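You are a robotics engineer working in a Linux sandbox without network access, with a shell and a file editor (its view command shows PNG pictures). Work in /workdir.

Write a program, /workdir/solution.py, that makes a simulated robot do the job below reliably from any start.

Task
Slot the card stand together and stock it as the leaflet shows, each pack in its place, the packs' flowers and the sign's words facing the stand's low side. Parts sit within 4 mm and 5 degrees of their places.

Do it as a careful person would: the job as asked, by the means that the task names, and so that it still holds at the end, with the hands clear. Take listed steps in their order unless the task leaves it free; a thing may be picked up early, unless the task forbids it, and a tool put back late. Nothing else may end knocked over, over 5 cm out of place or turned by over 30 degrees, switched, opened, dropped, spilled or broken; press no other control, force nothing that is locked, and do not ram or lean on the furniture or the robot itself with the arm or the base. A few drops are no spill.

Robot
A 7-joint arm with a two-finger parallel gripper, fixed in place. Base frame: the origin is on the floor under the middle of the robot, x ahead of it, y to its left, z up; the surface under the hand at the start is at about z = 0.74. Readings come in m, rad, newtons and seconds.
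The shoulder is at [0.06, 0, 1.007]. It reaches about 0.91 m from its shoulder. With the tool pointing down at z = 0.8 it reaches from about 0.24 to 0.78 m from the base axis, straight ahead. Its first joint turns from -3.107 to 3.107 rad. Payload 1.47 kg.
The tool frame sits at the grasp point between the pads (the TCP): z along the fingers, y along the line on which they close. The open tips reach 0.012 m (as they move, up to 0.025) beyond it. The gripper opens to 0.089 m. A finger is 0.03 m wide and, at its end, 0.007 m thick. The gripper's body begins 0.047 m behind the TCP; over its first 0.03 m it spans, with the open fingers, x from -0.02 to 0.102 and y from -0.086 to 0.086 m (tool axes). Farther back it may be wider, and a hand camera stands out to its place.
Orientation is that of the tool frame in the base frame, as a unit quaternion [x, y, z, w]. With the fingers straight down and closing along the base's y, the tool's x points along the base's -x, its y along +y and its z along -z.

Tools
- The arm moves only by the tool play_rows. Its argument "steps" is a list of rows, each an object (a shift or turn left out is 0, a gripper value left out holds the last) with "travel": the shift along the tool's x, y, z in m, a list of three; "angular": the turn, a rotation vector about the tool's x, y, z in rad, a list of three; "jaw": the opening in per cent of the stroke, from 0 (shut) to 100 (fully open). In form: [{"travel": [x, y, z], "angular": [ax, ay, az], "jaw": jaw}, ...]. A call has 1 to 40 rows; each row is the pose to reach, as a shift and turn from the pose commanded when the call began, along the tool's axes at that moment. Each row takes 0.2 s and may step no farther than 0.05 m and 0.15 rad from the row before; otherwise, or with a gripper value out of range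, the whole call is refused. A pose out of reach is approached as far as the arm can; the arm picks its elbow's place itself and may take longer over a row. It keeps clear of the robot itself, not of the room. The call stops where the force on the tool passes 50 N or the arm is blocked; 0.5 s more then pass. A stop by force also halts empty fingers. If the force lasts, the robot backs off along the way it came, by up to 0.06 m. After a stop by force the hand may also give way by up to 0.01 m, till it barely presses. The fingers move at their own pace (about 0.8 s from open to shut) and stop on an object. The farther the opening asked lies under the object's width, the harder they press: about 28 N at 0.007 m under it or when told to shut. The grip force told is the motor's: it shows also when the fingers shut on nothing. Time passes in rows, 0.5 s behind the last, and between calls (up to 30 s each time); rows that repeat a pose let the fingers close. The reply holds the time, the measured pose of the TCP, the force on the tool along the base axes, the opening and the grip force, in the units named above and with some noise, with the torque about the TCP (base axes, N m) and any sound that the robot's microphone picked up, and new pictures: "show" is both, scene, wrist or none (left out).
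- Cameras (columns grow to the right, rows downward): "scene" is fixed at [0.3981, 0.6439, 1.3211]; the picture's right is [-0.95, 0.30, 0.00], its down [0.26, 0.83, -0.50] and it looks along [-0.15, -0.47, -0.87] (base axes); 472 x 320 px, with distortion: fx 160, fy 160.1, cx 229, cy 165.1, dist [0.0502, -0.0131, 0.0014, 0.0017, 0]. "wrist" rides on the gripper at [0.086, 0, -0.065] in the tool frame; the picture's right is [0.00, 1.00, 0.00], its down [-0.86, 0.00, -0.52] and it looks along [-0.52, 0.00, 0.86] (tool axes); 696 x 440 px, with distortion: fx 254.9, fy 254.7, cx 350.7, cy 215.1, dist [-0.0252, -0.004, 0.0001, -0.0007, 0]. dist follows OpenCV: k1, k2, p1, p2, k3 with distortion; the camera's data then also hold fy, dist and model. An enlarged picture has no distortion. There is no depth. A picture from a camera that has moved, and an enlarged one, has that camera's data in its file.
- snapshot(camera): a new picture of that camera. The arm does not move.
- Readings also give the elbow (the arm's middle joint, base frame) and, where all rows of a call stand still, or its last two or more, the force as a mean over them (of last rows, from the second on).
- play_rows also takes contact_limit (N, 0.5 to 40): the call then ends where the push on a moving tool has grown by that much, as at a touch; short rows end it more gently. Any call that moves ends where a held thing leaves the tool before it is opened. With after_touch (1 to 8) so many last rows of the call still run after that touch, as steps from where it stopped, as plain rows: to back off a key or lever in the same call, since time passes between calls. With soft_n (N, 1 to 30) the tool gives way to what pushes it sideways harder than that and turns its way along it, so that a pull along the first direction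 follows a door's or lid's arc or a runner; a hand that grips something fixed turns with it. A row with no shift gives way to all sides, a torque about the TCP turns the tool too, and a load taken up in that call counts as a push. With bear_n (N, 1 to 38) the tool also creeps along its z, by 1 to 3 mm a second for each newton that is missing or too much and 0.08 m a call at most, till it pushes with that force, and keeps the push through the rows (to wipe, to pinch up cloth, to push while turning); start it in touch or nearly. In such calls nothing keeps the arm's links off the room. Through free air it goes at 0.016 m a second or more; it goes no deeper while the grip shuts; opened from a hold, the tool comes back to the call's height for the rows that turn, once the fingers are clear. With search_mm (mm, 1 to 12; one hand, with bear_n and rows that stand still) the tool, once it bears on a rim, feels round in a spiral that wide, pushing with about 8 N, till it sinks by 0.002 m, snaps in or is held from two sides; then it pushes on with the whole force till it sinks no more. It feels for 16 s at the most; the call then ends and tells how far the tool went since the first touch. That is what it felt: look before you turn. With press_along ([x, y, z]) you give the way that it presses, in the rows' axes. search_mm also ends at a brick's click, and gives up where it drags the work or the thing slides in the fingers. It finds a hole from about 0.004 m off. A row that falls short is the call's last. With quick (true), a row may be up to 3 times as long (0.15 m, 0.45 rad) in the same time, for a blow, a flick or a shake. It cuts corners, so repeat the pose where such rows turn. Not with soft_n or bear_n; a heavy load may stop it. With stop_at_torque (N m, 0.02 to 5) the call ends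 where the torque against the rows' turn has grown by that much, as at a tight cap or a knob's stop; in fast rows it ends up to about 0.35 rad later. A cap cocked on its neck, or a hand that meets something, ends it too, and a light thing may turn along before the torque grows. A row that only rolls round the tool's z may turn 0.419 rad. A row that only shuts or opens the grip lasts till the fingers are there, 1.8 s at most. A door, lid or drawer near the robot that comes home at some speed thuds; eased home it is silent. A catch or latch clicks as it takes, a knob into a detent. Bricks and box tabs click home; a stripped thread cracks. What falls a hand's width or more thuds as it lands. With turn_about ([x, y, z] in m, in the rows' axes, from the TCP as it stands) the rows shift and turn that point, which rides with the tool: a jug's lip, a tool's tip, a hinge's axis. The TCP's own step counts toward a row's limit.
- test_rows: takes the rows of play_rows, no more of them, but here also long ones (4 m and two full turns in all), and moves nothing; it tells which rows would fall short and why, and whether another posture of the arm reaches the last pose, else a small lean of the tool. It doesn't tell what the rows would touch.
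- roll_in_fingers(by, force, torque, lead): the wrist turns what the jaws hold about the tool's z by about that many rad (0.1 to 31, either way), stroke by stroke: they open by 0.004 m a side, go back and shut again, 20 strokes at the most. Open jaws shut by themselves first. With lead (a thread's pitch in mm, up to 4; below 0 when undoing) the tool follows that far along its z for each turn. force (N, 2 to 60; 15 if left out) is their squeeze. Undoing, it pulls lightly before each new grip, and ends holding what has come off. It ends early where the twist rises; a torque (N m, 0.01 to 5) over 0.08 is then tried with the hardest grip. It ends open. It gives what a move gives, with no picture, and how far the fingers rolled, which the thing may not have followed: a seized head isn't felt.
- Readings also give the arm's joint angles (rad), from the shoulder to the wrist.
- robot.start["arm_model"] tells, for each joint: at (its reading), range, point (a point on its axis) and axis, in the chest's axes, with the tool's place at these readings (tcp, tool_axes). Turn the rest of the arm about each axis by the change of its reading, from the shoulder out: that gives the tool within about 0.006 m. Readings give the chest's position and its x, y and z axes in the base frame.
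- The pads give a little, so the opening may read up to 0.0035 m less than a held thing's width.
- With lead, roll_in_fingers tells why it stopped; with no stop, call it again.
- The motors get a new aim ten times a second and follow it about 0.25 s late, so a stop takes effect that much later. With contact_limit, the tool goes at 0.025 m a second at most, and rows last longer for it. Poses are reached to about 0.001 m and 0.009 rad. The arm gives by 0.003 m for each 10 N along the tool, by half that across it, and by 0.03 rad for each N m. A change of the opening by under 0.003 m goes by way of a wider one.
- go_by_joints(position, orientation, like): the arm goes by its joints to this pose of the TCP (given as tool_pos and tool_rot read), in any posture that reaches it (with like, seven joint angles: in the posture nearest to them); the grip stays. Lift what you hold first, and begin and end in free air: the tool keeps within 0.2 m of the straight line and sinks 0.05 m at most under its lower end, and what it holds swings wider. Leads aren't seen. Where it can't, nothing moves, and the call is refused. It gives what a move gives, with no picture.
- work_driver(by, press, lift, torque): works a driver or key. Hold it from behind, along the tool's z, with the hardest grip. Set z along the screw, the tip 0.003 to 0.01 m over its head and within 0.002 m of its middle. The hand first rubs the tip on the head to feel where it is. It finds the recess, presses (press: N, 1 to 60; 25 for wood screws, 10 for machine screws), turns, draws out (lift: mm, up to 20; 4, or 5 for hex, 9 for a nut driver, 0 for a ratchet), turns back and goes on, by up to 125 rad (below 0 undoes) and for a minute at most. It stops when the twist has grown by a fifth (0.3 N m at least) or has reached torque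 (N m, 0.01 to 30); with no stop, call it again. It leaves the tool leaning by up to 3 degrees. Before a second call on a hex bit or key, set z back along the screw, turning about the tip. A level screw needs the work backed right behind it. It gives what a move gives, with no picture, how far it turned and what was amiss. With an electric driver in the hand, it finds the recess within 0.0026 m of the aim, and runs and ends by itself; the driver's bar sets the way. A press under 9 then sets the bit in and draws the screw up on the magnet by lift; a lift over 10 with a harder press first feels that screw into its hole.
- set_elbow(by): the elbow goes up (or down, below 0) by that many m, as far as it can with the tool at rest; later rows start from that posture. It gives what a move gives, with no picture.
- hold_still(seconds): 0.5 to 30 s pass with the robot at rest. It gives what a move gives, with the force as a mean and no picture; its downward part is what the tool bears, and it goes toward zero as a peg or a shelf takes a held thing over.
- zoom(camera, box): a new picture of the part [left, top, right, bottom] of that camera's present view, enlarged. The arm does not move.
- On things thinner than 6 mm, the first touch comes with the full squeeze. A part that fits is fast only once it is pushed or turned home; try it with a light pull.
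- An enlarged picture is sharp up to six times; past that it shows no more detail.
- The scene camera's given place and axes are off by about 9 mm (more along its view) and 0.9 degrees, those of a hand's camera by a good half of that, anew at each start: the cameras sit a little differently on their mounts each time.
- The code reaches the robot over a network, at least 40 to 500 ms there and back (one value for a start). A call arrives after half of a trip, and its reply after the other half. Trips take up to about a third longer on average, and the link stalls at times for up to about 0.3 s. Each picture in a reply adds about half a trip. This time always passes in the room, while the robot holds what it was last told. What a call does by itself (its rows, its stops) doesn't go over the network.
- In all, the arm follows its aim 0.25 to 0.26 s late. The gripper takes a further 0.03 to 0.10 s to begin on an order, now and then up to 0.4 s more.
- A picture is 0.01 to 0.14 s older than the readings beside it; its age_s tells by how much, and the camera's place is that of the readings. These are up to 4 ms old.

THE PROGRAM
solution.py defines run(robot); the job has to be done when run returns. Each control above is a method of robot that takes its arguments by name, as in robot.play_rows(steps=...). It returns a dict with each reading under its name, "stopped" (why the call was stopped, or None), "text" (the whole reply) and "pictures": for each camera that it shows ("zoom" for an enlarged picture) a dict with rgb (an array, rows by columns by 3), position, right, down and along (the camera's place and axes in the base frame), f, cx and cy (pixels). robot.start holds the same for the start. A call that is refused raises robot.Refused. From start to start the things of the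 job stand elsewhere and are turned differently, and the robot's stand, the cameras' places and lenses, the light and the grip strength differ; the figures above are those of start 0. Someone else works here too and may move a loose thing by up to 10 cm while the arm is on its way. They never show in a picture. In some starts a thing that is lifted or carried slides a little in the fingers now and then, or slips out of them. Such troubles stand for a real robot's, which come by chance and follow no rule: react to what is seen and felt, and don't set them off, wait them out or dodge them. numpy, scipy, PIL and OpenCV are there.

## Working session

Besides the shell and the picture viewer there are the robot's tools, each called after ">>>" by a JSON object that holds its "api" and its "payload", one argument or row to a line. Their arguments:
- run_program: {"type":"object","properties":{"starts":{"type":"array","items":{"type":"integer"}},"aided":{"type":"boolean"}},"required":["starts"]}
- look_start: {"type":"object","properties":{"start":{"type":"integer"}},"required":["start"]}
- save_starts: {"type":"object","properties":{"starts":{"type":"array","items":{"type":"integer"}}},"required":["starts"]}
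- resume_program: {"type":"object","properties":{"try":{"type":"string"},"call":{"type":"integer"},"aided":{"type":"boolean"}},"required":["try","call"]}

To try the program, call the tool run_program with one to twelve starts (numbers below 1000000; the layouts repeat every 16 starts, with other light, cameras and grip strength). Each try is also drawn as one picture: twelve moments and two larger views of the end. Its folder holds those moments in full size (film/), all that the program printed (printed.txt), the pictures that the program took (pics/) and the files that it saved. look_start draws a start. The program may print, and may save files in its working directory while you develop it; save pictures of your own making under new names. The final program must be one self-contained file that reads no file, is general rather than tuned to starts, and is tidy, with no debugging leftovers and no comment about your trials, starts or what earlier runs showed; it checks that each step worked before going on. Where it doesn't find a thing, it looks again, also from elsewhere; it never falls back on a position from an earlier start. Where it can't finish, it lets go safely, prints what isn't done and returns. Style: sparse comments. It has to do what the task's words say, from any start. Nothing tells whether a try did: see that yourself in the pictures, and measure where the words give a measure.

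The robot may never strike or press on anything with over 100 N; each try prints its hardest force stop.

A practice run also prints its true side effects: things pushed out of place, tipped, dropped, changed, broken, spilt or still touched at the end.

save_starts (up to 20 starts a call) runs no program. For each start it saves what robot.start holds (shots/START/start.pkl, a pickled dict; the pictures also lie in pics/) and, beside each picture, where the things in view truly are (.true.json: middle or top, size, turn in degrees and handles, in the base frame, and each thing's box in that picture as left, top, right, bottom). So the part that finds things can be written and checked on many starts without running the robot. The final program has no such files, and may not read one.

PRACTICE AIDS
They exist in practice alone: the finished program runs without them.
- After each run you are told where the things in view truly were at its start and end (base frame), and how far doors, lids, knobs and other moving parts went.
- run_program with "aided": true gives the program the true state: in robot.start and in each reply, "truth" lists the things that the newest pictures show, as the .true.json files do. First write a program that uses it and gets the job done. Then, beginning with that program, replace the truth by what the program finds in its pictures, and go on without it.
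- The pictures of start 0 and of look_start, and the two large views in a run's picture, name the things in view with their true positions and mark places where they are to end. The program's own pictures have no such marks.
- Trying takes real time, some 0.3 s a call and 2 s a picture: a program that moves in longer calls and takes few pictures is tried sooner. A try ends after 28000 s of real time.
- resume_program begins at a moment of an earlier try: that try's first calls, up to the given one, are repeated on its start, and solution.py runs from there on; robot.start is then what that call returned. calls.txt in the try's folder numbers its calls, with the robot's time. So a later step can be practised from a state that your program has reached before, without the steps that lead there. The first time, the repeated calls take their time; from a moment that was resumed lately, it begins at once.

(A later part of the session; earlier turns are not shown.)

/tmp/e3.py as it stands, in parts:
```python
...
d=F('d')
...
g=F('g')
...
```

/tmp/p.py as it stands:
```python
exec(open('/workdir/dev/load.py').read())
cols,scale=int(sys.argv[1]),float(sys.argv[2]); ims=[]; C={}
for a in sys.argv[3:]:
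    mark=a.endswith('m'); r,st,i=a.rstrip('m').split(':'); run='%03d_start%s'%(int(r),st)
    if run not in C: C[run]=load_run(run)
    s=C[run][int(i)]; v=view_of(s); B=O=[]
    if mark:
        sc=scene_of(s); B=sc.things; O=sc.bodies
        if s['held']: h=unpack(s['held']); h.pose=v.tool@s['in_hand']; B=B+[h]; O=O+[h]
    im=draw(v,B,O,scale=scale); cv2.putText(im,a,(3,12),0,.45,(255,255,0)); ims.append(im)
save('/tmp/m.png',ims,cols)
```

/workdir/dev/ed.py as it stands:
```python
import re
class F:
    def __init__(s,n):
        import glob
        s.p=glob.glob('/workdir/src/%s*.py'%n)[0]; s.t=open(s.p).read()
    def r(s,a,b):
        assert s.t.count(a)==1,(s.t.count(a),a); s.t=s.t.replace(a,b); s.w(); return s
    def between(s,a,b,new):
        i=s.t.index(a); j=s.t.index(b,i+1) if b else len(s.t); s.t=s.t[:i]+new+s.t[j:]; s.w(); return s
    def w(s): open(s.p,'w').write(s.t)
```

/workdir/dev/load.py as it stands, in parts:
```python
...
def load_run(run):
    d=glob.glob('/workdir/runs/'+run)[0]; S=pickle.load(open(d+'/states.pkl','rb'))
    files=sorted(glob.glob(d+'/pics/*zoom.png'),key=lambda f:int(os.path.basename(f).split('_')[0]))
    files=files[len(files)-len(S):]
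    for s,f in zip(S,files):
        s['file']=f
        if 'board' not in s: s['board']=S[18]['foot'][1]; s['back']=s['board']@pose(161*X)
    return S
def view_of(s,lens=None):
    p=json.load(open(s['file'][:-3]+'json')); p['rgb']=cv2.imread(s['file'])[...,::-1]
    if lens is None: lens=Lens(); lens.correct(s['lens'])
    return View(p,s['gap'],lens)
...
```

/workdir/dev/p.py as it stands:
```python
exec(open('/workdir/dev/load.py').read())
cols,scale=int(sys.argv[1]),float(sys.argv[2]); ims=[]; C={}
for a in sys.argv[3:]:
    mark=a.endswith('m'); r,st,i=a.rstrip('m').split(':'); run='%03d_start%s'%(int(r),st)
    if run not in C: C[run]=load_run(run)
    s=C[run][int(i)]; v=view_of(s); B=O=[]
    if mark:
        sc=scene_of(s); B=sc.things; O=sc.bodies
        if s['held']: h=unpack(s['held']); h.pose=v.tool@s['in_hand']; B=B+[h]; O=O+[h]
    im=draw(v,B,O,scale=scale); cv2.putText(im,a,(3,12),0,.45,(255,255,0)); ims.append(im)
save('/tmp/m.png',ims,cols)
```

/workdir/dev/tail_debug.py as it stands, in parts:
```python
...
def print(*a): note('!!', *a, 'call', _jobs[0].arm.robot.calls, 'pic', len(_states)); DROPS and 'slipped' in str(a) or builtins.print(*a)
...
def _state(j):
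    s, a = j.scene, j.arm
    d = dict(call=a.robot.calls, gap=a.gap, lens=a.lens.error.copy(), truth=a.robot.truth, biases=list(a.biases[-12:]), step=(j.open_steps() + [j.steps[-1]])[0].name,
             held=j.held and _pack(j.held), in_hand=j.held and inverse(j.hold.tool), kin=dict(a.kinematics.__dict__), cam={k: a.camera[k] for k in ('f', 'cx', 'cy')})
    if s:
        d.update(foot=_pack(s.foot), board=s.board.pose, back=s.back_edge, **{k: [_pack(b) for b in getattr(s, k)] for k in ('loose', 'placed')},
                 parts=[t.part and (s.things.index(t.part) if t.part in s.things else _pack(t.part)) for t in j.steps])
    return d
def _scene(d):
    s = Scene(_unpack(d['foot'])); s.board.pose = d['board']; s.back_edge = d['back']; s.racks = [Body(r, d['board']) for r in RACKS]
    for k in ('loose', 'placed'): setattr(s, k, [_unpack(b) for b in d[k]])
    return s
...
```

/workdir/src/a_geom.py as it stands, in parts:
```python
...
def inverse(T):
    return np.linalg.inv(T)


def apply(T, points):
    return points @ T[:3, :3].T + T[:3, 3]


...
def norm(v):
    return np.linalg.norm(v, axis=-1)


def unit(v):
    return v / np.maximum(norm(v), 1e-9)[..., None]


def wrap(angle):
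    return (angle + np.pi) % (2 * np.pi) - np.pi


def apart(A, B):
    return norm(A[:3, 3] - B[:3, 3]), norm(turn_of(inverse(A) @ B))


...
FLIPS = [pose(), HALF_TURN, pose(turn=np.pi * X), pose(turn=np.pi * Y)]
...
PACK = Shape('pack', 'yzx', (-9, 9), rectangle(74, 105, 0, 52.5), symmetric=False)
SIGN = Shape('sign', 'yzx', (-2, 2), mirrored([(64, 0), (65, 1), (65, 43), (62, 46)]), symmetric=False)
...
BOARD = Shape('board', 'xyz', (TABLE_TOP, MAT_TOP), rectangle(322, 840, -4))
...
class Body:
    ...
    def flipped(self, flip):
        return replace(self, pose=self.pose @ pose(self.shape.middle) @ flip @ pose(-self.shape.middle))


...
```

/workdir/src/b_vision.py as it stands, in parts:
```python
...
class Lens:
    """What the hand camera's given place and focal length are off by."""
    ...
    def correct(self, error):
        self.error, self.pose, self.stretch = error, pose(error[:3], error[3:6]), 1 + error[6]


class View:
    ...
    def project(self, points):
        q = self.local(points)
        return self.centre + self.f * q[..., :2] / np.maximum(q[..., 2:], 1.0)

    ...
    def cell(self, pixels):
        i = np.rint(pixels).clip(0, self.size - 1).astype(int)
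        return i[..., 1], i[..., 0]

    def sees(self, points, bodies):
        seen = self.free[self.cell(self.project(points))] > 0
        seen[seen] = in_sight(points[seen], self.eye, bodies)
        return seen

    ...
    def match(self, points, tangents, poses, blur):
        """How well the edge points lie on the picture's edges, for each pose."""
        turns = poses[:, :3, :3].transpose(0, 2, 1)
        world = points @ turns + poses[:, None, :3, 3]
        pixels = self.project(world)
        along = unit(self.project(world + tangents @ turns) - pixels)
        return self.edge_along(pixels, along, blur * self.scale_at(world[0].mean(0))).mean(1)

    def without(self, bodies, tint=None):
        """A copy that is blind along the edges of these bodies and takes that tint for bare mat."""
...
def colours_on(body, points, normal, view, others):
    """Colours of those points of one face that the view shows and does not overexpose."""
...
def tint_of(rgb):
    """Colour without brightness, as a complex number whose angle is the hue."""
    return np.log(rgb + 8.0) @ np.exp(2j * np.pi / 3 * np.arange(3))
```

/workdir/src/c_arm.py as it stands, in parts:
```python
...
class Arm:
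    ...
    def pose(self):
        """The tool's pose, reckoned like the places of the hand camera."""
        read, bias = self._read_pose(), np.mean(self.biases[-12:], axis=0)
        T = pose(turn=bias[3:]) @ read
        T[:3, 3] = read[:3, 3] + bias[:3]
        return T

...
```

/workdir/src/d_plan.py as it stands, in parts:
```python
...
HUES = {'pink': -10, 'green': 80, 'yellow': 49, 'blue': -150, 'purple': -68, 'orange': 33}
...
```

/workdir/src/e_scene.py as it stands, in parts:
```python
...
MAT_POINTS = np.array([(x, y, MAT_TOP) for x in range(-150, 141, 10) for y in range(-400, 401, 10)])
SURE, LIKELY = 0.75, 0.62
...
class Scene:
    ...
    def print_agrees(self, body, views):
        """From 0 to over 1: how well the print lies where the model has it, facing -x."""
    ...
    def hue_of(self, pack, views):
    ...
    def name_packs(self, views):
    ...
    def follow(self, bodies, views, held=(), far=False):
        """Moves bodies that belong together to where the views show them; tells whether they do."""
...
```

>>> {"api": "save_starts", "payload": {
  "starts": [280,281,282,283,284,285,286,287,288,289,290,291,292,293,294,295,296,297,298,299]
}}

```text
shots/280: start.pkl, pics/000_scene.true.json, pics/000_wrist.true.json
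shots/281: start.pkl, pics/000_scene.true.json, pics/000_wrist.true.json
shots/282: start.pkl, pics/000_scene.true.json, pics/000_wrist.true.json
shots/283: start.pkl, pics/000_scene.true.json, pics/000_wrist.true.json
shots/284: start.pkl, pics/000_scene.true.json, pics/000_wrist.true.json
shots/285: start.pkl, pics/000_scene.true.json, pics/000_wrist.true.json
shots/286: start.pkl, pics/000_scene.true.json, pics/000_wrist.true.json
shots/287: start.pkl, pics/000_scene.true.json, pics/000_wrist.true.json
shots/288: start.pkl, pics/000_scene.true.json, pics/000_wrist.true.json
shots/289: start.pkl, pics/000_scene.true.json, pics/000_wrist.true.json
shots/290: start.pkl, pics/000_scene.true.json, pics/000_wrist.true.json
shots/291: start.pkl, pics/000_scene.true.json, pics/000_wrist.true.json
shots/292: start.pkl, pics/000_scene.true.json, pics/000_wrist.true.json
shots/293: start.pkl, pics/000_scene.true.json, pics/000_wrist.true.json
shots/294: start.pkl, pics/000_scene.true.json, pics/000_wrist.true.json
shots/295: start.pkl, pics/000_scene.true.json, pics/000_wrist.true.json
shots/296: start.pkl, pics/000_scene.true.json, pics/000_wrist.true.json
shots/297: start.pkl, pics/000_scene.true.json, pics/000_wrist.true.json
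shots/298: start.pkl, pics/000_scene.true.json, pics/000_wrist.true.json
shots/299: start.pkl, pics/000_scene.true.json, pics/000_wrist.true.json
```

```bash
cd /workdir && python3 - <<'E'
import cv2,numpy as np
ims=[];R=[]
for n in range(200,300):
    im=cv2.imread(f'shots/{n}/pics/000_wrist.png'); g=im.astype(np.float32)
    noise=np.median(abs(g-cv2.medianBlur(im,3))) ; n2=np.mean(np.minimum(abs(g-cv2.GaussianBlur(g,(0,0),1)),4))
    R.append((n,g.mean(),np.log(g[...,2].mean()/g[...,0].mean()),np.log(g[...,1].mean()**2/g[...,0].mean()/g[...,2].mean()),n2,(im.max(2)>249).mean(),np.percentile(abs(cv2.Laplacian(g.mean(2),cv2.CV_32F)),99)))
    t=cv2.resize(im,(174,110),interpolation=cv2.INTER_AREA); cv2.putText(t,str(n),(2,12),0,.4,(0,255,255)); ims.append(t)
cv2.imwrite('/tmp/m.png',np.vstack([np.hstack(ims[i:i+10]) for i in range(0,100,10)]))
R=np.array(R)
for k,name in enumerate(['bright','warm','green','noise','clip','sharp'],1):
    o=np.argsort(R[:,k]); print(name,'med %.2f'%np.median(R[:,k]),[(int(R[i,0]),round(float(R[i,k]),2)) for i in list(o[:4])+list(o[-4:])])
E
```

```text
bright med 120.76 [(297, 89.52), (274, 91.48), (277, 91.83), (296, 91.96), (204, 143.42), (231, 144.01), (288, 151.51), (251, 151.71)]
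warm med 0.20 [(227, -0.03), (260, 0.02), (270, 0.05), (250, 0.07), (201, 0.32), (262, 0.33), (220, 0.34), (265, 0.36)]
green med 0.04 [(211, -0.02), (291, -0.01), (258, -0.01), (233, -0.01), (260, 0.09), (266, 0.1), (200, 0.1), (289, 0.1)]
noise med 1.27 [(274, 1.06), (228, 1.07), (207, 1.09), (203, 1.1), (216, 1.51), (251, 1.52), (204, 1.56), (235, 1.58)]
clip med 0.01 [(203, 0.0), (207, 0.0), (206, 0.0), (210, 0.0), (272, 0.08), (231, 0.08), (236, 0.08), (251, 0.09)]
sharp med 54.83 [(207, 26.0), (233, 27.0), (206, 27.0), (293, 28.0), (232, 117.0), (215, 123.33), (216, 126.67), (204, 134.0)]
```

View /tmp/m.png

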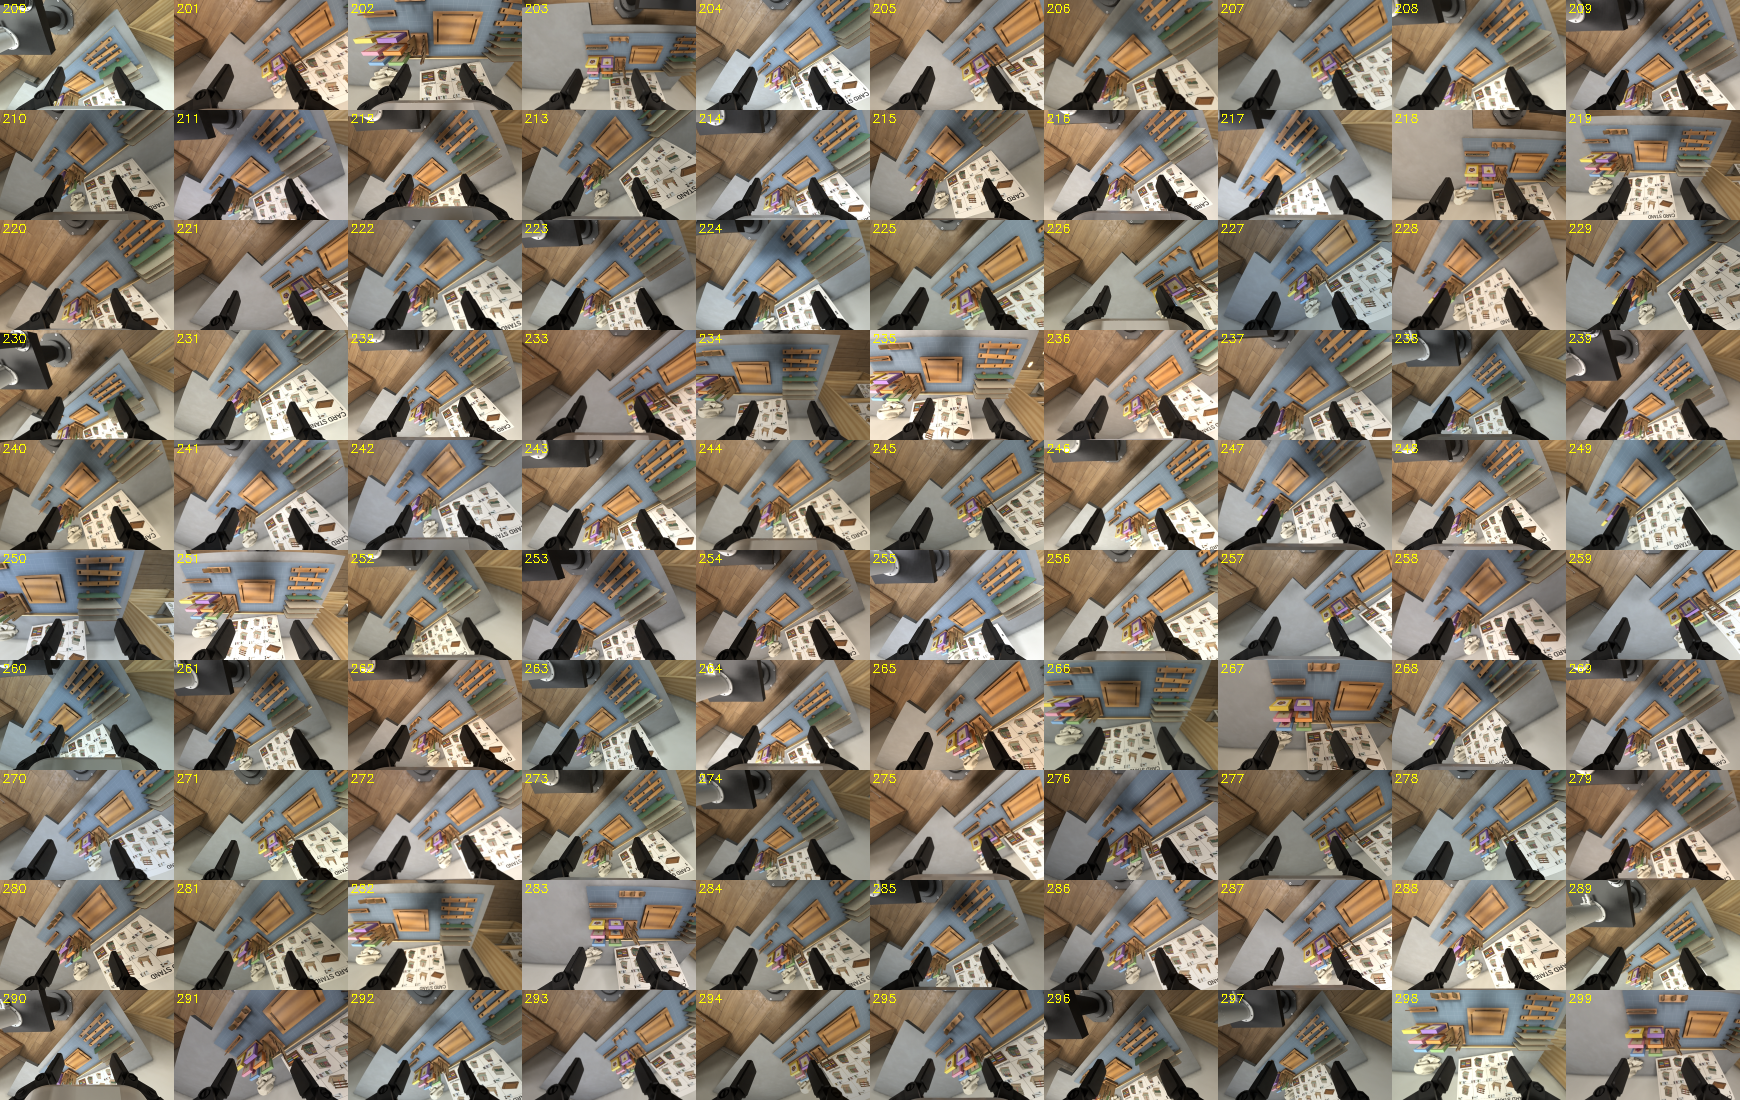

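```bash
cd /workdir && ls runs/024_start107/pics | head -8; python3 - <<'E'
import cv2,numpy as np,glob
rows=[]
for r in ('107','106'):
    fs=sorted(glob.glob(f'/workdir/runs/024_start{r}/pics/*.png'))[:5]
    rows.append(np.hstack([cv2.resize(cv2.imread(f),(300,190),interpolation=cv2.INTER_AREA) for f in fs]))
cv2.imwrite('/tmp/m.png',np.vstack(rows))
E
```

```text
000_scene.json
000_scene.png
000_wrist.json
000_wrist.png
003_zoom.json
003_zoom.png
006_zoom.json
006_zoom.png
```

View /tmp/m.png

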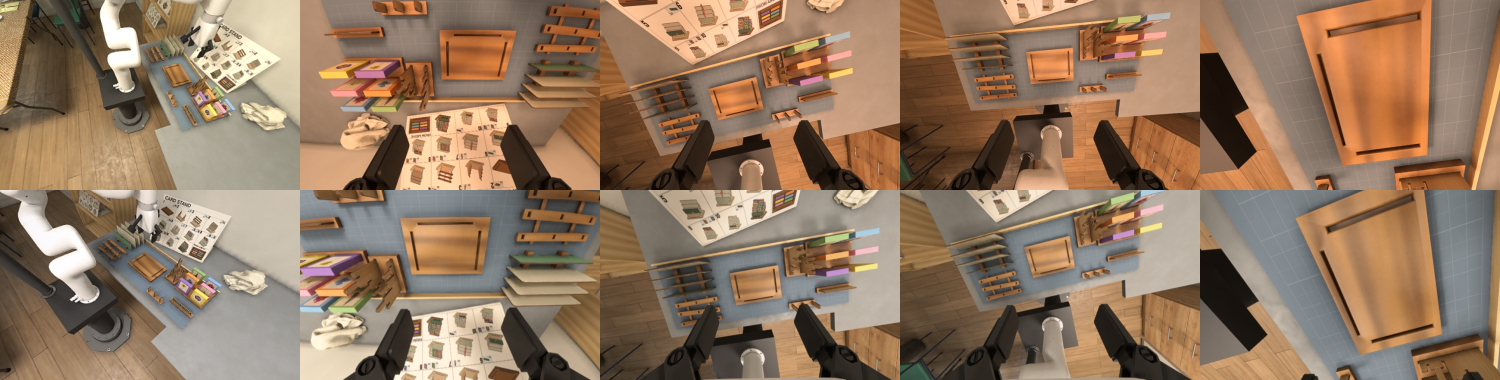

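```bash
cd /workdir && python3 - <<'E'
exec(open('dev/ed.py').read())
e=F('e')
e.r("SURE, LIKELY = 0.75, 0.62\n","MAT_TINT = -0.13 - 0.06j\nSURE, LIKELY = 0.75, 0.62\n")
e.r("self.board, self.back_edge = Body(BOARD, foot.pose), None\n","self.board, self.back_edge, self.cast = Body(BOARD, foot.pose), None, 0j\n")
e.r("""    # ---- colours and print

""","""    # ---- colours and print

    def mat_tint(self, views):
        tints = tint_of(np.vstack([colours_on(self.board, MAT_POINTS, Z, view, self.bodies) for view in views]))
        return complex(np.median(tints.real), np.median(tints.imag)) if len(tints) > 20 else None

    def balance_white(self, views):
        self.cast = (self.mat_tint(views) or MAT_TINT) - MAT_TINT

""")
e.r("""                card = np.median(rim, 0)
                differs += list((abs(tint_of(colours) - tint_of(card)) > 0.45 * abs(tint_of(card))) if side < 0
                                else colours.sum(1) < 0.8 * card.sum())
""","""                card = np.median(rim, 0)
                differs += list(abs(tint_of(colours) - tint_of(card)) > 0.45 * abs(tint_of(card) - self.cast)
                                if side < 0 else colours.sum(1) < 0.8 * card.sum())
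""")
e.r("""        return np.angle(sum(tint_of(colours_on(pack, *patch, view, self.bodies)).sum()
""","""        return np.angle(sum((tint_of(colours_on(pack, *patch, view, self.bodies)) - self.cast).sum()
""")
e.between("        rest = []\n        for view in views:\n            mat =","    def find_strays","        return [view.without(known, None if colour == 'blue' else self.mat_tint([view])) for view in views]\n\n")
g=F('g')
g.r("""        scene.follow([scene.board] + scene.racks, views)
        for body in scene.loose:
            if body.shape in (PACK, SIGN):""","""        scene.follow([scene.board] + scene.racks, views)
        scene.balance_white(views)
        for body in scene.loose:
            if body.shape in (PACK, SIGN):""")
E
sed -i "s/back=s.back_edge, /back=s.back_edge, cast=s.cast, /; s/s.back_edge = d\['back'\]; /s.back_edge = d['back']; s.cast = d.get('cast', 0j); /" dev/tail_debug.py
cat > /tmp/wb.py <<'E'
exec(open('/workdir/dev/load.py').read())
note=lambda *a:None
POS={'purple':(10,-272),'yellow':(10,-366),'green':(120,-272),'pink':(65,-366),'blue':(120,-366),'orange':(65,-272)}
for run in sys.argv[1:]:
    S=load_run(run)
    k=next(i for i,s in enumerate(S) if s.get('loose') and any(b[2] for b in s['loose']))
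    for gain in ((1,1,1),(1.25,1,.8),(.8,1,1.25),(.9,1.15,.9),(1.1,.87,1.1),(1.35,1.35,1.35),(.5,.5,.5)):
        sc=scene_of(S[k]); lens=Lens(); lens.correct(S[k]['lens']); V=[view_of(s,lens) for s in S[max(1,k-16):k]]
        for v in V: v.rgb=(v.rgb*np.array(gain)).clip(0,255).astype(np.uint8)
        packs={n:min((b for b in sc.loose if b.shape is PACK),key=lambda b:norm(apply(inverse(sc.foot.pose),b.middle)[:2]-p)) for n,p in POS.items()}
        for b in packs.values(): b.colour=''
        sc.balance_white(V); sc.name_packs(V); m=[]
        for b in list(packs.values())+[b for b in sc.loose if b.shape is SIGN]:
            if apart(b.pose,sc.foot.pose)[1]>1.5: b.pose=b.flipped(FLIPS[1]).pose
            a=sc.print_agrees(b,V); p=b.pose; b.pose=b.flipped(FLIPS[1]).pose; m.append('%.2f/%.2f'%(a,sc.print_agrees(b,V))); b.pose=p
        print(run[4:],gain,all(b.colour==n for n,b in packs.items()),[int(np.degrees(wrap(sc.hue_of(b,V)-np.radians(HUES[n])))) for n,b in packs.items()],*m,flush=True)
E
python3 /tmp/wb.py 024_start107 024_start100 021_start55 022_start68
```

```text
start107 (1, 1, 1) True [-4, 0, 0, 7, -3, 2] 1.25/0.00 1.25/0.00 1.00/0.45 1.00/0.70 1.00/0.70 1.00/0.45 0.45/0.04
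start107 (1.25, 1, 0.8) True [-1, -1, -2, 7, -4, 1] 1.25/0.00 1.25/0.00 1.00/0.45 0.45/0.45 0.45/0.65 1.00/0.45 0.45/0.04
start107 (0.8, 1, 1.25) True [-3, 5, 0, -1, -3, 5] 1.25/0.00 1.25/0.00 1.00/0.45 1.00/0.70 1.00/0.70 1.00/0.45 0.45/0.04
start107 (0.9, 1.15, 0.9) True [-4, 5, 0, -1, -4, 4] 1.25/0.00 1.25/0.00 1.00/0.45 1.00/0.70 1.00/0.70 1.00/0.45 0.45/0.04
start107 (1.1, 0.87, 1.1) True [-2, 0, 0, 9, -3, 3] 1.25/0.00 1.25/0.00 1.00/0.45 1.00/0.70 1.00/0.70 1.00/0.45 0.45/0.04
start107 (1.35, 1.35, 1.35) True [2, -1, -4, 7, -2, 2] 1.25/0.00 1.25/0.00 0.45/0.45 0.45/0.45 0.45/0.70 1.00/0.45 0.45/0.04
start107 (0.5, 0.5, 0.5) True [-6, 5, 1, -2, -3, 4] 1.25/0.00 1.25/0.00 1.00/0.45 1.00/0.70 1.00/0.70 1.00/0.45 0.45/0.03
start100 (1, 1, 1) True [7, -1, -8, 3, 5, 1] 1.00/0.00 1.00/0.00 0.90/0.45 1.00/0.67 1.00/0.58 1.00/0.48 0.45/0.04
start100 (1.25, 1, 0.8) True [11, -3, -11, 3, 0, 0] 1.00/0.00 1.00/0.00 0.92/0.45 1.00/0.67 0.45/0.50 1.00/0.51 0.45/0.04
start100 (0.8, 1, 1.25) True [15, 0, -8, 4, 5, 6] 1.00/0.00 1.00/0.00 0.83/0.45 1.00/0.67 1.00/0.69 1.00/0.47 0.45/0.04
start100 (0.9, 1.15, 0.9) True [5, -1, -11, 2, 5, 4] 1.00/0.00 1.00/0.00 0.86/0.45 1.00/0.58 1.00/0.61 1.00/0.48 0.45/0.04
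start100 (1.1, 0.87, 1.1) True [12, -1, -6, 4, 5, 1] 1.00/0.00 1.00/0.00 0.91/0.45 1.00/0.70 1.00/0.58 1.00/0.48 0.45/0.04
start100 (1.35, 1.35, 1.35) True [14, 0, -12, 3, 5, 1] 1.00/0.00 1.00/0.45 0.45/0.45 1.00/0.60 0.45/0.57 1.00/0.48 0.45/0.04
start100 (0.5, 0.5, 0.5) True [3, 2, -4, -3, -9, 5] 1.00/0.00 1.00/0.00 0.90/0.45 1.00/0.65 1.00/0.61 1.00/0.48 0.45/0.03
start55 (1, 1, 1) True [-6, 2, 0, 0, -5, 3] 1.00/0.00 1.00/0.00 1.00/0.45 1.00/0.45 1.00/0.51 1.00/0.45 0.45/0.03
start55 (1.25, 1, 0.8) True [-6, 0, 0, 2, -6, 0] 1.00/0.00 1.00/0.00 1.00/0.45 1.00/0.45 1.00/0.51 1.00/0.45 0.45/0.03
start55 (0.8, 1, 1.25) True [-3, 3, 0, 3, -1, 4] 1.00/0.00 1.00/0.00 1.00/0.45 1.00/0.45 1.00/0.52 1.00/0.45 0.45/0.03
start55 (0.9, 1.15, 0.9) True [-6, 1, 0, 0, -5, 2] 1.00/0.00 1.00/0.00 1.00/0.45 1.00/0.45 1.00/0.51 1.00/0.45 0.45/0.03
start55 (1.1, 0.87, 1.1) True [-6, 2, 0, 1, -4, 2] 1.00/0.00 1.00/0.00 0.99/0.45 1.00/0.45 1.00/0.51 1.00/0.45 0.45/0.03
start55 (1.35, 1.35, 1.35) True [-4, 1, -1, 3, -1, 1] 1.00/0.00 1.00/0.00 1.00/0.45 1.00/0.45 1.00/0.51 1.00/0.45 0.45/0.03
start55 (0.5, 0.5, 0.5) True [-7, 3, 1, -2, -6, 3] 1.00/0.00 1.00/0.00 1.00/0.45 1.00/0.45 1.00/0.51 1.00/0.45 0.45/0.03
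start68 (1, 1, 1) True [-1, -1, -3, 10, 0, 0] 1.00/0.00 1.00/0.00 0.99/0.46 1.00/0.70 1.00/0.62 1.00/0.45 0.45/0.04
start68 (1.25, 1, 0.8) True [0, -2, -5, 10, -2, 0] 1.00/0.00 1.00/0.00 1.00/0.46 1.00/0.45 1.00/0.56 1.00/0.47 0.45/0.04
start68 (0.8, 1, 1.25) True [2, 1, -3, 10, 0, 4] 1.00/0.00 1.00/0.00 0.95/0.46 1.00/0.70 1.00/0.70 1.00/0.45 0.45/0.05
start68 (0.9, 1.15, 0.9) True [-1, -1, -7, 7, 0, 2] 1.00/0.00 1.00/0.00 0.97/0.46 1.00/0.67 1.00/0.65 1.00/0.45 0.45/0.04
start68 (1.1, 0.87, 1.1) True [0, -1, -2, 10, 0, 0] 1.00/0.00 1.00/0.00 0.99/0.46 1.00/0.70 1.00/0.62 1.00/0.45 0.45/0.04
start68 (1.35, 1.35, 1.35) True [6, -1, -8, 10, 0, 0] 1.00/0.00 1.00/0.00 0.93/0.46 1.00/0.45 0.45/0.63 1.00/0.45 0.45/0.04
start68 (0.5, 0.5, 0.5) True [-3, 3, -1, 1, -3, 3] 1.00/0.00 1.00/0.00 1.00/0.46 1.00/0.70 1.00/0.62 1.00/0.45 0.45/0.04
```

```bash
cd /workdir && python3 - <<'E'
exec(open('dev/ed.py').read())
b=F('b')
b.between("def colours_on","def tint_of",'''def colours_on(body, points, normal, view, others, brightest=255):
    """Colours of those points of one face that the view shows."""
    world = apply(body.pose, points)
    seen = view.sees(world, [b for b in others if b is not body])
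    seen &= unit(view.eye - world) @ body.pose[:3, :3] @ normal > 0.2
    colours = view.rgb[view.cell(view.project(world[seen]))]
    return colours[colours.max(1) <= brightest]


''')
e=F('e')
e.r("tint_of(colours_on(pack, *patch, view, self.bodies)) - self.cast","tint_of(colours_on(pack, *patch, view, self.bodies, 249)) - self.cast")
e.r("            if len(rim) > 2:\n","            if (rim.min(1) < 225).sum() > 2:\n")
E
sed -i 's/(.9,1.15,.9),(1.1,.87,1.1),/(1.7,1.7,1.7),/' /tmp/wb.py; python3 /tmp/wb.py 024_start107 024_start100 021_start55 022_start68
```

```text
start107 (1, 1, 1) True [-4, 0, 0, 7, -3, 2] 1.25/0.00 1.25/0.00 1.00/0.45 1.00/0.70 1.00/0.70 1.00/0.45 0.45/0.04
start107 (1.25, 1, 0.8) True [-1, -1, -2, 7, -4, 1] 1.25/0.00 1.25/0.00 1.00/0.45 1.00/0.53 1.00/0.64 1.00/0.45 0.45/0.04
start107 (0.8, 1, 1.25) True [-3, 5, 0, -1, -3, 5] 1.25/0.00 1.25/0.00 1.00/0.45 1.00/0.70 1.00/0.70 1.00/0.45 0.45/0.04
start107 (1.7, 1.7, 1.7) True [5, 0, -5, 7, -2, 3] 1.25/0.00 1.25/0.00 0.99/0.45 1.00/0.45 1.00/0.70 1.00/0.45 0.45/0.04
start107 (1.35, 1.35, 1.35) True [2, -1, -4, 7, -2, 2] 1.25/0.00 1.25/0.00 1.00/0.45 1.00/0.47 1.00/0.70 1.00/0.45 0.45/0.04
start107 (0.5, 0.5, 0.5) True [-6, 5, 1, -2, -3, 4] 1.25/0.00 1.25/0.00 1.00/0.45 1.00/0.70 1.00/0.70 1.00/0.45 0.45/0.03
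start100 (1, 1, 1) True [7, -1, -8, 3, 5, 1] 1.00/0.00 1.00/0.00 0.90/0.45 1.00/0.67 1.00/0.58 1.00/0.48 0.45/0.04
start100 (1.25, 1, 0.8) True [11, -3, -11, 3, 0, 0] 1.00/0.00 1.00/0.00 0.74/0.45 1.00/0.67 1.00/0.50 1.00/0.51 0.45/0.04
start100 (0.8, 1, 1.25) True [15, 0, -8, 4, 5, 6] 1.00/0.00 1.00/0.00 0.83/0.45 1.00/0.67 1.00/0.70 1.00/0.47 0.45/0.04
start100 (1.7, 1.7, 1.7) True [3, -1, -7, -5, 2, 0] 1.00/0.00 1.00/0.00 0.99/0.45 1.00/0.45 1.00/0.50 1.00/0.45 0.45/0.03
start100 (1.35, 1.35, 1.35) True [14, 0, -11, 3, 5, 1] 1.00/0.00 1.00/0.00 0.56/0.45 1.00/0.67 1.00/0.58 1.00/0.48 0.45/0.04
start100 (0.5, 0.5, 0.5) True [3, 2, -4, -3, -9, 5] 1.00/0.00 1.00/0.00 0.90/0.45 1.00/0.65 1.00/0.61 1.00/0.48 0.45/0.03
start55 (1, 1, 1) True [-6, 2, 0, 0, -5, 3] 1.00/0.00 1.00/0.00 1.00/0.45 1.00/0.45 1.00/0.51 1.00/0.45 0.45/0.03
start55 (1.25, 1, 0.8) True [-6, 0, 0, 2, -6, 0] 1.00/0.00 1.00/0.00 1.00/0.45 1.00/0.45 1.00/0.51 1.00/0.45 0.45/0.03
start55 (0.8, 1, 1.25) True [-3, 3, 0, 3, -1, 4] 1.00/0.00 1.00/0.00 1.00/0.45 1.00/0.45 1.00/0.52 1.00/0.45 0.45/0.03
start55 (1.7, 1.7, 1.7) True [-7, 0, 0, 0, 0, 0] 1.00/0.00 1.00/0.00 1.00/0.45 1.00/0.45 1.00/0.51 1.00/0.45 0.45/0.03
start55 (1.35, 1.35, 1.35) True [-4, 1, -1, 3, -1, 1] 1.00/0.00 1.00/0.00 0.99/0.45 1.00/0.45 1.00/0.51 1.00/0.45 0.45/0.03
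start55 (0.5, 0.5, 0.5) True [-7, 3, 1, -2, -6, 3] 1.00/0.00 1.00/0.00 1.00/0.45 1.00/0.45 1.00/0.51 1.00/0.45 0.45/0.03
start68 (1, 1, 1) True [-1, -1, -3, 10, 0, 0] 1.00/0.00 1.00/0.00 0.99/0.46 1.00/0.70 1.00/0.62 1.00/0.45 0.45/0.04
start68 (1.25, 1, 0.8) True [0, -2, -5, 10, -2, 0] 1.00/0.00 1.00/0.00 0.99/0.46 1.00/0.60 1.00/0.55 1.00/0.47 0.45/0.04
start68 (0.8, 1, 1.25) True [2, 1, -3, 10, 0, 4] 1.00/0.00 1.00/0.00 0.95/0.46 1.00/0.70 1.00/0.70 1.00/0.45 0.45/0.05
start68 (1.7, 1.7, 1.7) True [5, 0, -7, 9, -5, 0] 1.00/0.00 1.00/0.00 0.73/0.46 1.00/0.45 0.71/0.58 1.00/0.45 0.45/0.04
start68 (1.35, 1.35, 1.35) True [6, -1, -8, 10, 0, 0] 1.00/0.00 1.00/0.00 0.78/0.46 1.00/0.52 1.00/0.62 1.00/0.45 0.45/0.04
start68 (0.5, 0.5, 0.5) True [-3, 3, -1, 1, -3, 3] 1.00/0.00 1.00/0.00 1.00/0.46 1.00/0.70 1.00/0.62 1.00/0.45 0.45/0.04
```

```bash
cd /workdir && sed -n '/^front shelf/,/^back tall panel/p' runs/024_start101/log.txt | grep -v -e hues -e orient | cut -c1-130
```

```text
front shelf 186.6 call 89
  hold True 20.6 34.6 [-0.   -6.6  24.62] [-119.27 -119.27  -15.7 ] lean 15
  look 0.89 [ 0.15 -0.1   0.03] [ 0.01 -0.01 -0.1 ]
  gap 20.6 20.6 [0.2, -0.5, 0.1] [0.61 0.06 0.58] [-0.14  0.05  0.39]
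  watch 8 1.0
  held 0.89 [ 0.33 -0.01  0.1 ] [ 0.06  0.07 -0.26]
  foot 0.95 [ 0.27 -0.11  0.08] [ 0.    0.   -0.05]
  down 37.9 38 [0.2, 0.0, -0.7] None
  watch 8 1.0
  held 0.91 [-0.02  0.03  0.04] [0.03 0.01 0.06]
  foot 0.93 [0.15 0.11 0.  ] [ 0.  0. -0.]
  down 28.6 28 [-0.5, 0.1, -1.0] None
  watch 8 1.0
  held 0.9 [0.03 0.1  0.11] [ 0.08 -0.02 -0.02]
  foot 0.94 [ 0.1   0.12 -0.02] [ 0.    0.   -0.01]
  down -0.7 -3 [-0.9, -0.9, 5.1] None
  foot 0.96 [-0.05 -0.11  0.01] [0.   0.   0.05]
  seen 0.92 [ 0.23 -0.32 -0.21] [-0.1  -0.44  0.32]
middle shelf 229.2 call 111
  hold True 20.6 34.6 [-0.   -6.6  24.62] [-119.27 -119.27  -15.7 ] lean 15
  look 0.94 [ 0.51 -0.15  0.02] [ 0.01 -0.04 -0.03]
  gap 20.6 20.6 [0.7, 0.4, 1.1] [ 0.64 -0.77 -0.05] [ 0.01  0.4  -0.09]
  watch 8 1.0
  held 0.9 [0.27 0.26 0.12] [ 0.11  0.03 -0.14]
  foot 0.96 [0.01 0.07 0.02] [ 0.  0. -0.]
  down 37.8 38 [0.5, -0.7, 0.2] None
  watch 8 1.0
  held 0.91 [0.05 0.04 0.01] [ 0.   -0.01 -0.01]
  foot 0.94 [-0.15 -0.05  0.1 ] [0.   0.   0.01]
  down 27.6 28 [0.4, -0.2, 0.7] None
  watch 8 1.0
  held 0.91 [-0.05  0.03  0.08] [ 0.05 -0.06  0.04]
  foot 0.94 [ 0.15 -0.    0.01] [0. 0. 0.]
  down -0.9 -3 [-1.9, -1.5, 6.3] None
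  foot 0.95 [ 0.2   0.06 -0.14] [ 0.    0.   -0.03]
  seen 0.88 [-0.66  0.25 -0.15] [-0.   -0.45 -0.02]
back shelf 271.4 call 133
  hold True 20.6 34.6 [-0.   -6.6  29.62] [-119.27 -119.27  -15.7 ] lean 15
  look 0.89 [-0.01  0.06  0.02] [ 0.    0.   -0.01]
  gap 20.9 20.6 [0.0, -0.1, -0.4] [ 0.96 -0.2   0.13] [ 0.07  0.15 -0.36]
  watch 8 1.0
  held 0.89 [0.3  0.06 0.08] [ 0.04  0.02 -0.18]
  foot 0.96 [-0.38 -0.22  0.13] [0.   0.   0.09]
  down 38.3 38 [-0.1, -0.3, 0.9] None
  watch 8 1.0
  held 0.9 [-0.02 -0.02  0.04] [-0.01 -0.05  0.05]
  foot 0.93 [0.19 0.08 0.04] [ 0.    0.   -0.01]
  down 26.7 28 [-0.4, 0.3, 0.1] None
  watch 8 1.0
  held 0.9 [ 0.02 -0.04  0.04] [ 0.04 -0.05  0.05]
  foot 0.95 [ 0.01 -0.02 -0.05] [ 0.    0.   -0.01]
  down -0.7 -3 [0.2, -0.9, 3.8] None
  foot 0.95 [-0.26 -0.22  0.11] [ 0.    0.   -0.01]
  seen 0.82 [-0.64  0.07 -0.18] [ 0.13  0.32 -0.09]
front tall panel 312.2 call 155
  hold True 4.0 18.0 [ -0.   -10.59  95.71] [-113.44 -113.44  -25.15] lean 25
  look 0.92 [-0.21  0.22 -0.01] [0.03 0.05 0.07]
  gap 3.9 4.0 [-0.1, -1.0, 0.6] [-0.28  0.26 -1.4 ] [-0.12 -0.14  0.19]
  watch 5 1.0
  held 0.93 [ 0.7  -0.24 -0.08] [-0.07 -0.26 -0.09]
  foot 0.95 [ 0.06 -0.36 -0.01] [ 0.    0.   -0.01]
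  down 58.0 57 [0.6, -0.6, -0.8] None
  watch 5 1.0
  held 0.93 [ 0.73 -0.12 -0.05] [-0.03 -0.39  0.09]
  foot 0.95 [ 0.1   0.31 -0.08] [0.   0.   0.01]
  stuck 32.3
  down 32.3 -3 [1.4, 0.2, 1.4] stop
  held 0.9 [ 0.14  0.   -0.01] [ 0.01 -0.06  0.07]
  foot 0.94 [0.16 0.31 0.05] [0.   0.   0.03]
  stuck 31.8
  down 32.0 -3 [-0.2, 0.0, 0.5] stop
  watch 5 1.0
  held 0.89 [0.04 0.03 0.  ] [ 0.02 -0.02 -0.  ]
  foot 0.94 [-0.04  0.15  0.06] [ 0.    0.   -0.03]
  stuck 31.5
  down 31.7 -3 [-0.9, 1.2, 1.7] stop
!! front tall panel: it does not go in call 180 pic 67
  foot 0.97 [ 0.08  0.05 -0.48] [ 0.    0.   -0.01]
  spot [ 50.56 280.01   1.35] [-0.   -0.   -0.12]
  down 0.2 -3 [-0.3, -0.2, 1.5] None
  set [1.1  0.39 0.22] [ 0.28 -0.02  0.3 ] [-0.3, -0.2, 1.5]
  seen 0.88 [ 62.84 279.68 -19.73] [-0.19  0.49 -0.13]
  seen 0.87 [ 63.   279.56 -19.18] [-0.07  0.11 -0.07]
  hold True 4.0 18.0 [ -0.   -10.59  95.71] [-113.44 -113.44  -25.15] lean 25
  gap 4.1 4.0 [-0.2, 0.2, -0.1] [0.34 0.13 1.39] [ 0.08 -0.09  0.05]
  watch 4 1.0
  held 0.94 [0.88 0.08 0.02] [ 0.03 -0.38 -0.09]
  foot 0.95 [-0.09 -0.63  0.02] [0.   0.   0.02]
  down 56.0 57 [-0.3, -0.5, -0.7] None
  watch 4 1.0
  held 0.94 [ 0.25 -0.01 -0.01] [ 0.01 -0.07  0.15]
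  foot 0.95 [0.01 0.53 0.07] [0.   0.   0.04]
  down -0.3 -3 [0.3, -0.9, 0.5] stop
  foot 0.95 [ 0.42  0.28 -0.25] [ 0.    0.   -0.04]
  seen 0.95 [-0.1  -0.78  0.2 ] [-0.1   0.33  0.08]
  foot 0.95 [-0.56 -0.41  0.77] [ 0.    0.   -0.04]
review side 0.89 [ 0.34  0.41 -0.66] [-0.13  0.04  0.05] 
review side 0.92 [ 0.42 -0.6  -0.13] [-0.14 -0.    0.  ] 
review shelf 0.92 [ 0.51 -0.27 -0.22] [-0.01 -0.04  0.06] 
review shelf 0.91 [ 0.52  0.18 -0.08] [-0.02 -0.13  0.16] 
review shelf 0.92 [ 0.48  0.33 -0.2 ] [-0.03 -0.32  0.23] 
review tall panel 0.94 [ 0.52 -0.39 -0.45] [-0.08  0.05  0.08] 
middle tall panel 460.1 call 223
  hold True 4.0 18.0 [ -0.   -10.59  95.71] [-113.44 -113.44  -25.15] lean 25
  look 0.95 [-0.04  0.26 -0.02] [ 0.06 -0.04  0.05]
  gap 3.8 4.0 [0.4, -0.4, 0.0] [ 0.45 -0.16 -0.79] [0.26 0.34 0.28]
  watch 4 1.0
  held 0.88 [ 0.72 -0.38 -0.12] [-0.11 -0.3  -0.13]
  foot 0.94 [ 0.3  -0.31 -0.07] [0.   0.   0.11]
  down 57.7 57 [0.4, -0.1, -0.1] None
  watch 4 1.0
  held 0.93 [ 0.47 -0.01 -0.01] [ 0.02 -0.19  0.15]
  foot 0.94 [-0.04  0.16 -0.16] [ 0.    0.   -0.01]
  stuck 32.1
  down 32.0 -3 [-0.3, -0.2, 0.5] stop
  held 0.92 [ 0.25 -0.04 -0.02] [-0.   -0.17  0.05]
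  foot 0.96 [-0.19 -0.16 -0.1 ] [ 0.    0.   -0.04]
  stuck 32.1
  down 31.8 -3 [0.1, -0.4, 0.5] stop
  watch 4 1.0
  held 0.93 [0.22 0.03 0.01] [ 0.02 -0.09 -0.01]
  foot 0.96 [ 0.17  0.03 -0.06] [0.   0.   0.02]
  stuck 32.0
  down 31.9 -3 [-0.4, 0.4, 1.5] stop
!! middle tall panel: it does not go in call 249 pic 89
  foot 0.96 [ 0.09  0.53 -0.3 ] [0.   0.   0.03]
  spot [ 50.9  279.91   1.43] [-0.   -0.   -0.21]
  down 0.4 -3 [-0.7, -1.0, 4.3] None
  set [1.28 0.32 0.43] [ 0.09 -0.11  0.07] [-0.7, -1.0, 4.3]
  seen 0.96 [ 37.41 280.48 -49.25] [-0.19  0.02 -0.1 ]
  seen 0.89 [ 37.42 280.36 -49.13] [-0.08  0.06 -0.17]
  hold True 4.0 18.0 [ -0.   -10.59  95.71] [-113.44 -113.44  -25.15] lean 25
  gap 4.1 4.0 [0.5, 0.0, -0.5] [ 1.09  1.18 -0.66] [ 0.31  0.21 -0.2 ]
  watch 4 1.0
  held 0.89 [ 0.77 -0.21 -0.07] [-0.06 -0.37 -0.14]
  foot 0.93 [-0.32 -0.25  0.03] [ 0.    0.   -0.02]
  down 56.2 57 [0.9, 0.8, -0.7] None
  watch 4 1.0
  held 0.9 [0.32 0.06 0.01] [ 0.04 -0.14  0.08]
  foot 0.94 [ 0.09 -0.13  0.03] [ 0.    0.   -0.01]
  stuck 32.4
  down 32.4 -3 [-0.7, -0.6, 0.7] stop
  held 0.92 [ 0.03 -0.09 -0.03] [-0.02  0.03  0.1 ]
  foot 0.96 [0.19 0.14 0.08] [ 0.    0.   -0.01]
  stuck 32.1
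  down 32.2 -3 [-1.2, 0.4, 1.0] stop
  watch 4 1.0
  held 0.9 [0.42 0.02 0.01] [ 0.02 -0.23  0.03]
  foot 0.96 [0.36 0.03 0.06] [0. 0. 0.]
  stuck 32.0
  down 32.1 -3 [-0.4, 0.2, 1.2] stop
!! middle tall panel: it does not go in call 284 pic 100
  foot 0.96 [-0.57  0.07 -0.3 ] [ 0.    0.   -0.01]
  spot [ 50.95 280.08   1.54] [-0.   -0.   -0.17]
  down 0.3 -3 [0.7, -0.8, 5.1] None
  set [0.92 0.85 0.32] [ 0.07 -0.16 -0.03] [0.7, -0.8, 5.1]
  seen 0.91 [ 37.66 280.7  -49.35] [-0.02  0.2  -0.24]
  seen 0.93 [ 37.76 280.83 -49.05] [-0.    0.01 -0.24]
  hold True 4.0 18.0 [ -0.   -10.59  95.71] [-113.44 -113.44  -25.15] lean 25
  gap 4.1 4.0 [0.9, 1.6, -0.4] [ 0.35 -0.95 -0.84] [-0.06  0.4  -0.03]
  held 0.89 [ 0.39 -0.29 -0.09] [-0.08 -0.1  -0.13]
  foot 0.94 [-0.01 -0.13  0.07] [0.   0.   0.08]
  down 57.1 57 [-0.1, -0.5, 0.0] None
  held 0.93 [ 0.41 -0.06 -0.02] [-0.01 -0.15  0.15]
  foot 0.94 [ 0.09 -0.06  0.1 ] [ 0.    0.   -0.02]
  stuck 32.5
  down 32.4 -3 [-0.2, 0.8, 1.4] stop
  held 0.94 [0.62 0.06 0.02] [ 0.04 -0.42  0.06]
  foot 0.96 [0.21 0.26 0.06] [ 0.    0.   -0.03]
  stuck 32.3
  down 32.5 -3 [0.3, 0.2, 0.4] stop
  watch 4 1.0
  held 0.92 [0.36 0.04 0.  ] [ 0.02 -0.18 -0.08]
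  foot 0.96 [-0.17 -0.22  0.07] [0. 0. 0.]
  stuck 32.6
  down 32.1 -3 [-0.8, 0.4, 1.2] stop
!! middle tall panel: it does not go in call 317 pic 109
  foot 0.96 [-0.04  0.27 -0.25] [ 0.  0. -0.]
  spot [ 50.99 279.93   1.48] [-0.   -0.   -0.19]
  stuck 17.5
  down 0.5 -3 [-0.7, 0.0, 0.8] stop
  set [1.32 0.41 0.51] [ 0.13 -0.07 -0.04] [-0.7, 0.0, 0.8]
  seen 0.86 [ 37.26 280.33 -49.24] [ 0.07  0.49 -0.13]
  seen 0.89 [ 37.62 280.25 -48.8 ] [-0.03  0.05 -0.17]
  hold True 4.0 18.0 [ -0.   -10.59  95.71] [-113.44 -113.44  -25.15] lean 25
  gap 4.1 4.0 [0.5, 0.7, -0.2] [ 0.03 -0.34  0.07] [ 0.08  0.25 -0.06]
  watch 4 1.0
  held 0.86 [ 0.59 -0.28 -0.09] [-0.08 -0.25 -0.15]
  foot 0.92 [-0.   -0.09  0.06] [0.   0.   0.02]
  down 56.6 57 [0.0, -0.3, -0.8] None
  watch 4 1.0
  held 0.93 [ 0.36 -0.03 -0.02] [ 0.   -0.13  0.13]
  foot 0.94 [-0.03 -0.14  0.1 ] [ 0.  0. -0.]
  down -0.1 -3 [-1.2, -0.9, 5.4] None
  foot 0.92 [-0.1   0.08  0.08] [ 0.    0.   -0.09]
  seen 0.9 [-0.14  0.21  0.04] [ 0.02 -0.08 -0.02]
  foot 0.96 [0.36 0.01 0.01] [ 0.    0.   -0.04]
review side 0.87 [-0.39  0.39 -0.22] [-0.08 -0.01 -0.11] 
review side 0.89 [-0.34 -0.49 -0.08] [-0.04 -0.    0.01] 
review shelf 0.85 [-0.32 -0.21 -0.07] [ 0.05 -0.2   0.1 ] 
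review shelf 0.92 [-0.7  -0.24 -0.16] [ 0.11 -0.02  0.02] 
review shelf 0.93 [-0.37  0.19  0.55] [-0.08  0.3   0.2 ] 
review tall panel 0.95 [-0.24 -0.12 -0.2 ] [ 0.   -0.11  0.08] 
review tall panel 0.93 [-0.61  0.17 -0.17] [-0.03 -0.01  0.05] 
back tall panel 753.9 call 357
```

```bash
cd /workdir && cat > /tmp/st.py <<'E'
import glob,re,collections,numpy as np
rec=collections.defaultdict(list); seqs=collections.defaultdict(collections.Counter)
for f in sorted(glob.glob('runs/02[1-4]*/log.txt')):
    step=None; cum=0; seq=[]; first=True
    def flush():
        global seq
        if seq: seqs[kind][' '.join(seq)]+=1
        seq=[]
    for l in open(f):
        m=re.match(r'([a-z ]+) [\d.]+ call',l)
        if m: flush(); step=m[1]; kind=step if 'tall' in step or 'low' in step else step.split()[-1]
        if l.startswith('  hold'): flush(); cum=np.zeros(3); fit='True' in l; first=True
        if l.startswith('!!'): flush(); fit=False
        m=re.match(r'  held [\d.]+ \[(.*?)\]',l)
        if m: cum=cum+np.array(m[1].split(),float)
        m=re.match(r'  down (\S+) (\S+)',l)
        if m and fit:
            h,b=float(m[1]),float(m[2]); miss=h-max(b,0)>2.2
            if miss or b<15:
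                seq.append('m%d'%(round(h/4)*4) if miss else 'ok')
                if first: rec[kind].append((cum[0],cum[1],miss)); first=False
    flush()
for k in seqs:
    print(k,dict(seqs[k].most_common()))
    r=np.array(rec[k]); print('    held x %.2f+-%.2f y %.2f+-%.2f'%(r[:,0].mean(),r[:,0].std(),r[:,1].mean(),r[:,1].std()),'missed:',r[r[:,2]>0][:,:2].round(1).tolist())
E
python3 /tmp/st.py; python3 dev/p.py 3 0.9 024:101:61 024:101:63 024:101:64; grep -n "SIDE\b\|TALL_PANEL\|def slot\|def notch" src/a_geom.py
```

```text
side {'ok': 74, 'm12 ok': 1}
    held x -0.44+-0.24 y -0.36+-0.28 missed: [[-0.4, -0.4]]
shelf {'ok': 106, 'm4 m4 ok': 1, 'm4 ok': 1}
    held x 0.08+-0.16 y -0.10+-0.25 missed: [[0.2, 0.2], [-0.0, -0.1]]
front tall panel {'ok': 33, 'm32 m32 ok': 2, 'm8 m8': 1, 'm4 m4': 1, 'm32 m32 m32': 1}
    held x 0.10+-0.49 y -0.20+-0.24 missed: [[0.1, -0.1], [0.6, -0.4], [1.0, 0.3], [0.1, 0.1], [1.4, -0.4]]
middle tall panel {'ok': 34, 'm32 m32 m32': 3, 'm32 ok': 1}
    held x 0.07+-0.46 y -0.31+-0.23 missed: [[-0.1, -0.2], [1.2, -0.4], [1.1, -0.2], [0.8, -0.4]]
back tall panel {'ok': 35}
    held x 0.08+-0.45 y -0.26+-0.37 missed: []
low panel {'ok': 34}
    held x 0.05+-0.15 y -0.10+-0.30 missed: []
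divider {'ok': 78}
    held x -0.27+-0.28 y -0.19+-0.28 missed: []
pack {'ok': 141}
    held x -0.11+-0.45 y 0.60+-0.43 missed: []
yellow pack {'ok': 26, 'm44 ok': 1, 'm4 m4': 1}
    held x -0.27+-0.50 y 0.41+-0.27 missed: [[0.1, 0.2], [-1.7, 0.9]]
sign {'ok': 26, 'm12 ok': 3}
    held x -0.07+-0.22 y 0.14+-0.19 missed: [[-0.2, 0.1], [-0.3, 0.3], [-0.2, 0.1]]
200:SIDE = Shape('side', 'xzy', (-3, 3), side_outline(), symmetric=False)
203:TALL_PANEL = Shape('tall panel', 'yzx', (-2, 2), panel_outline(91))
```

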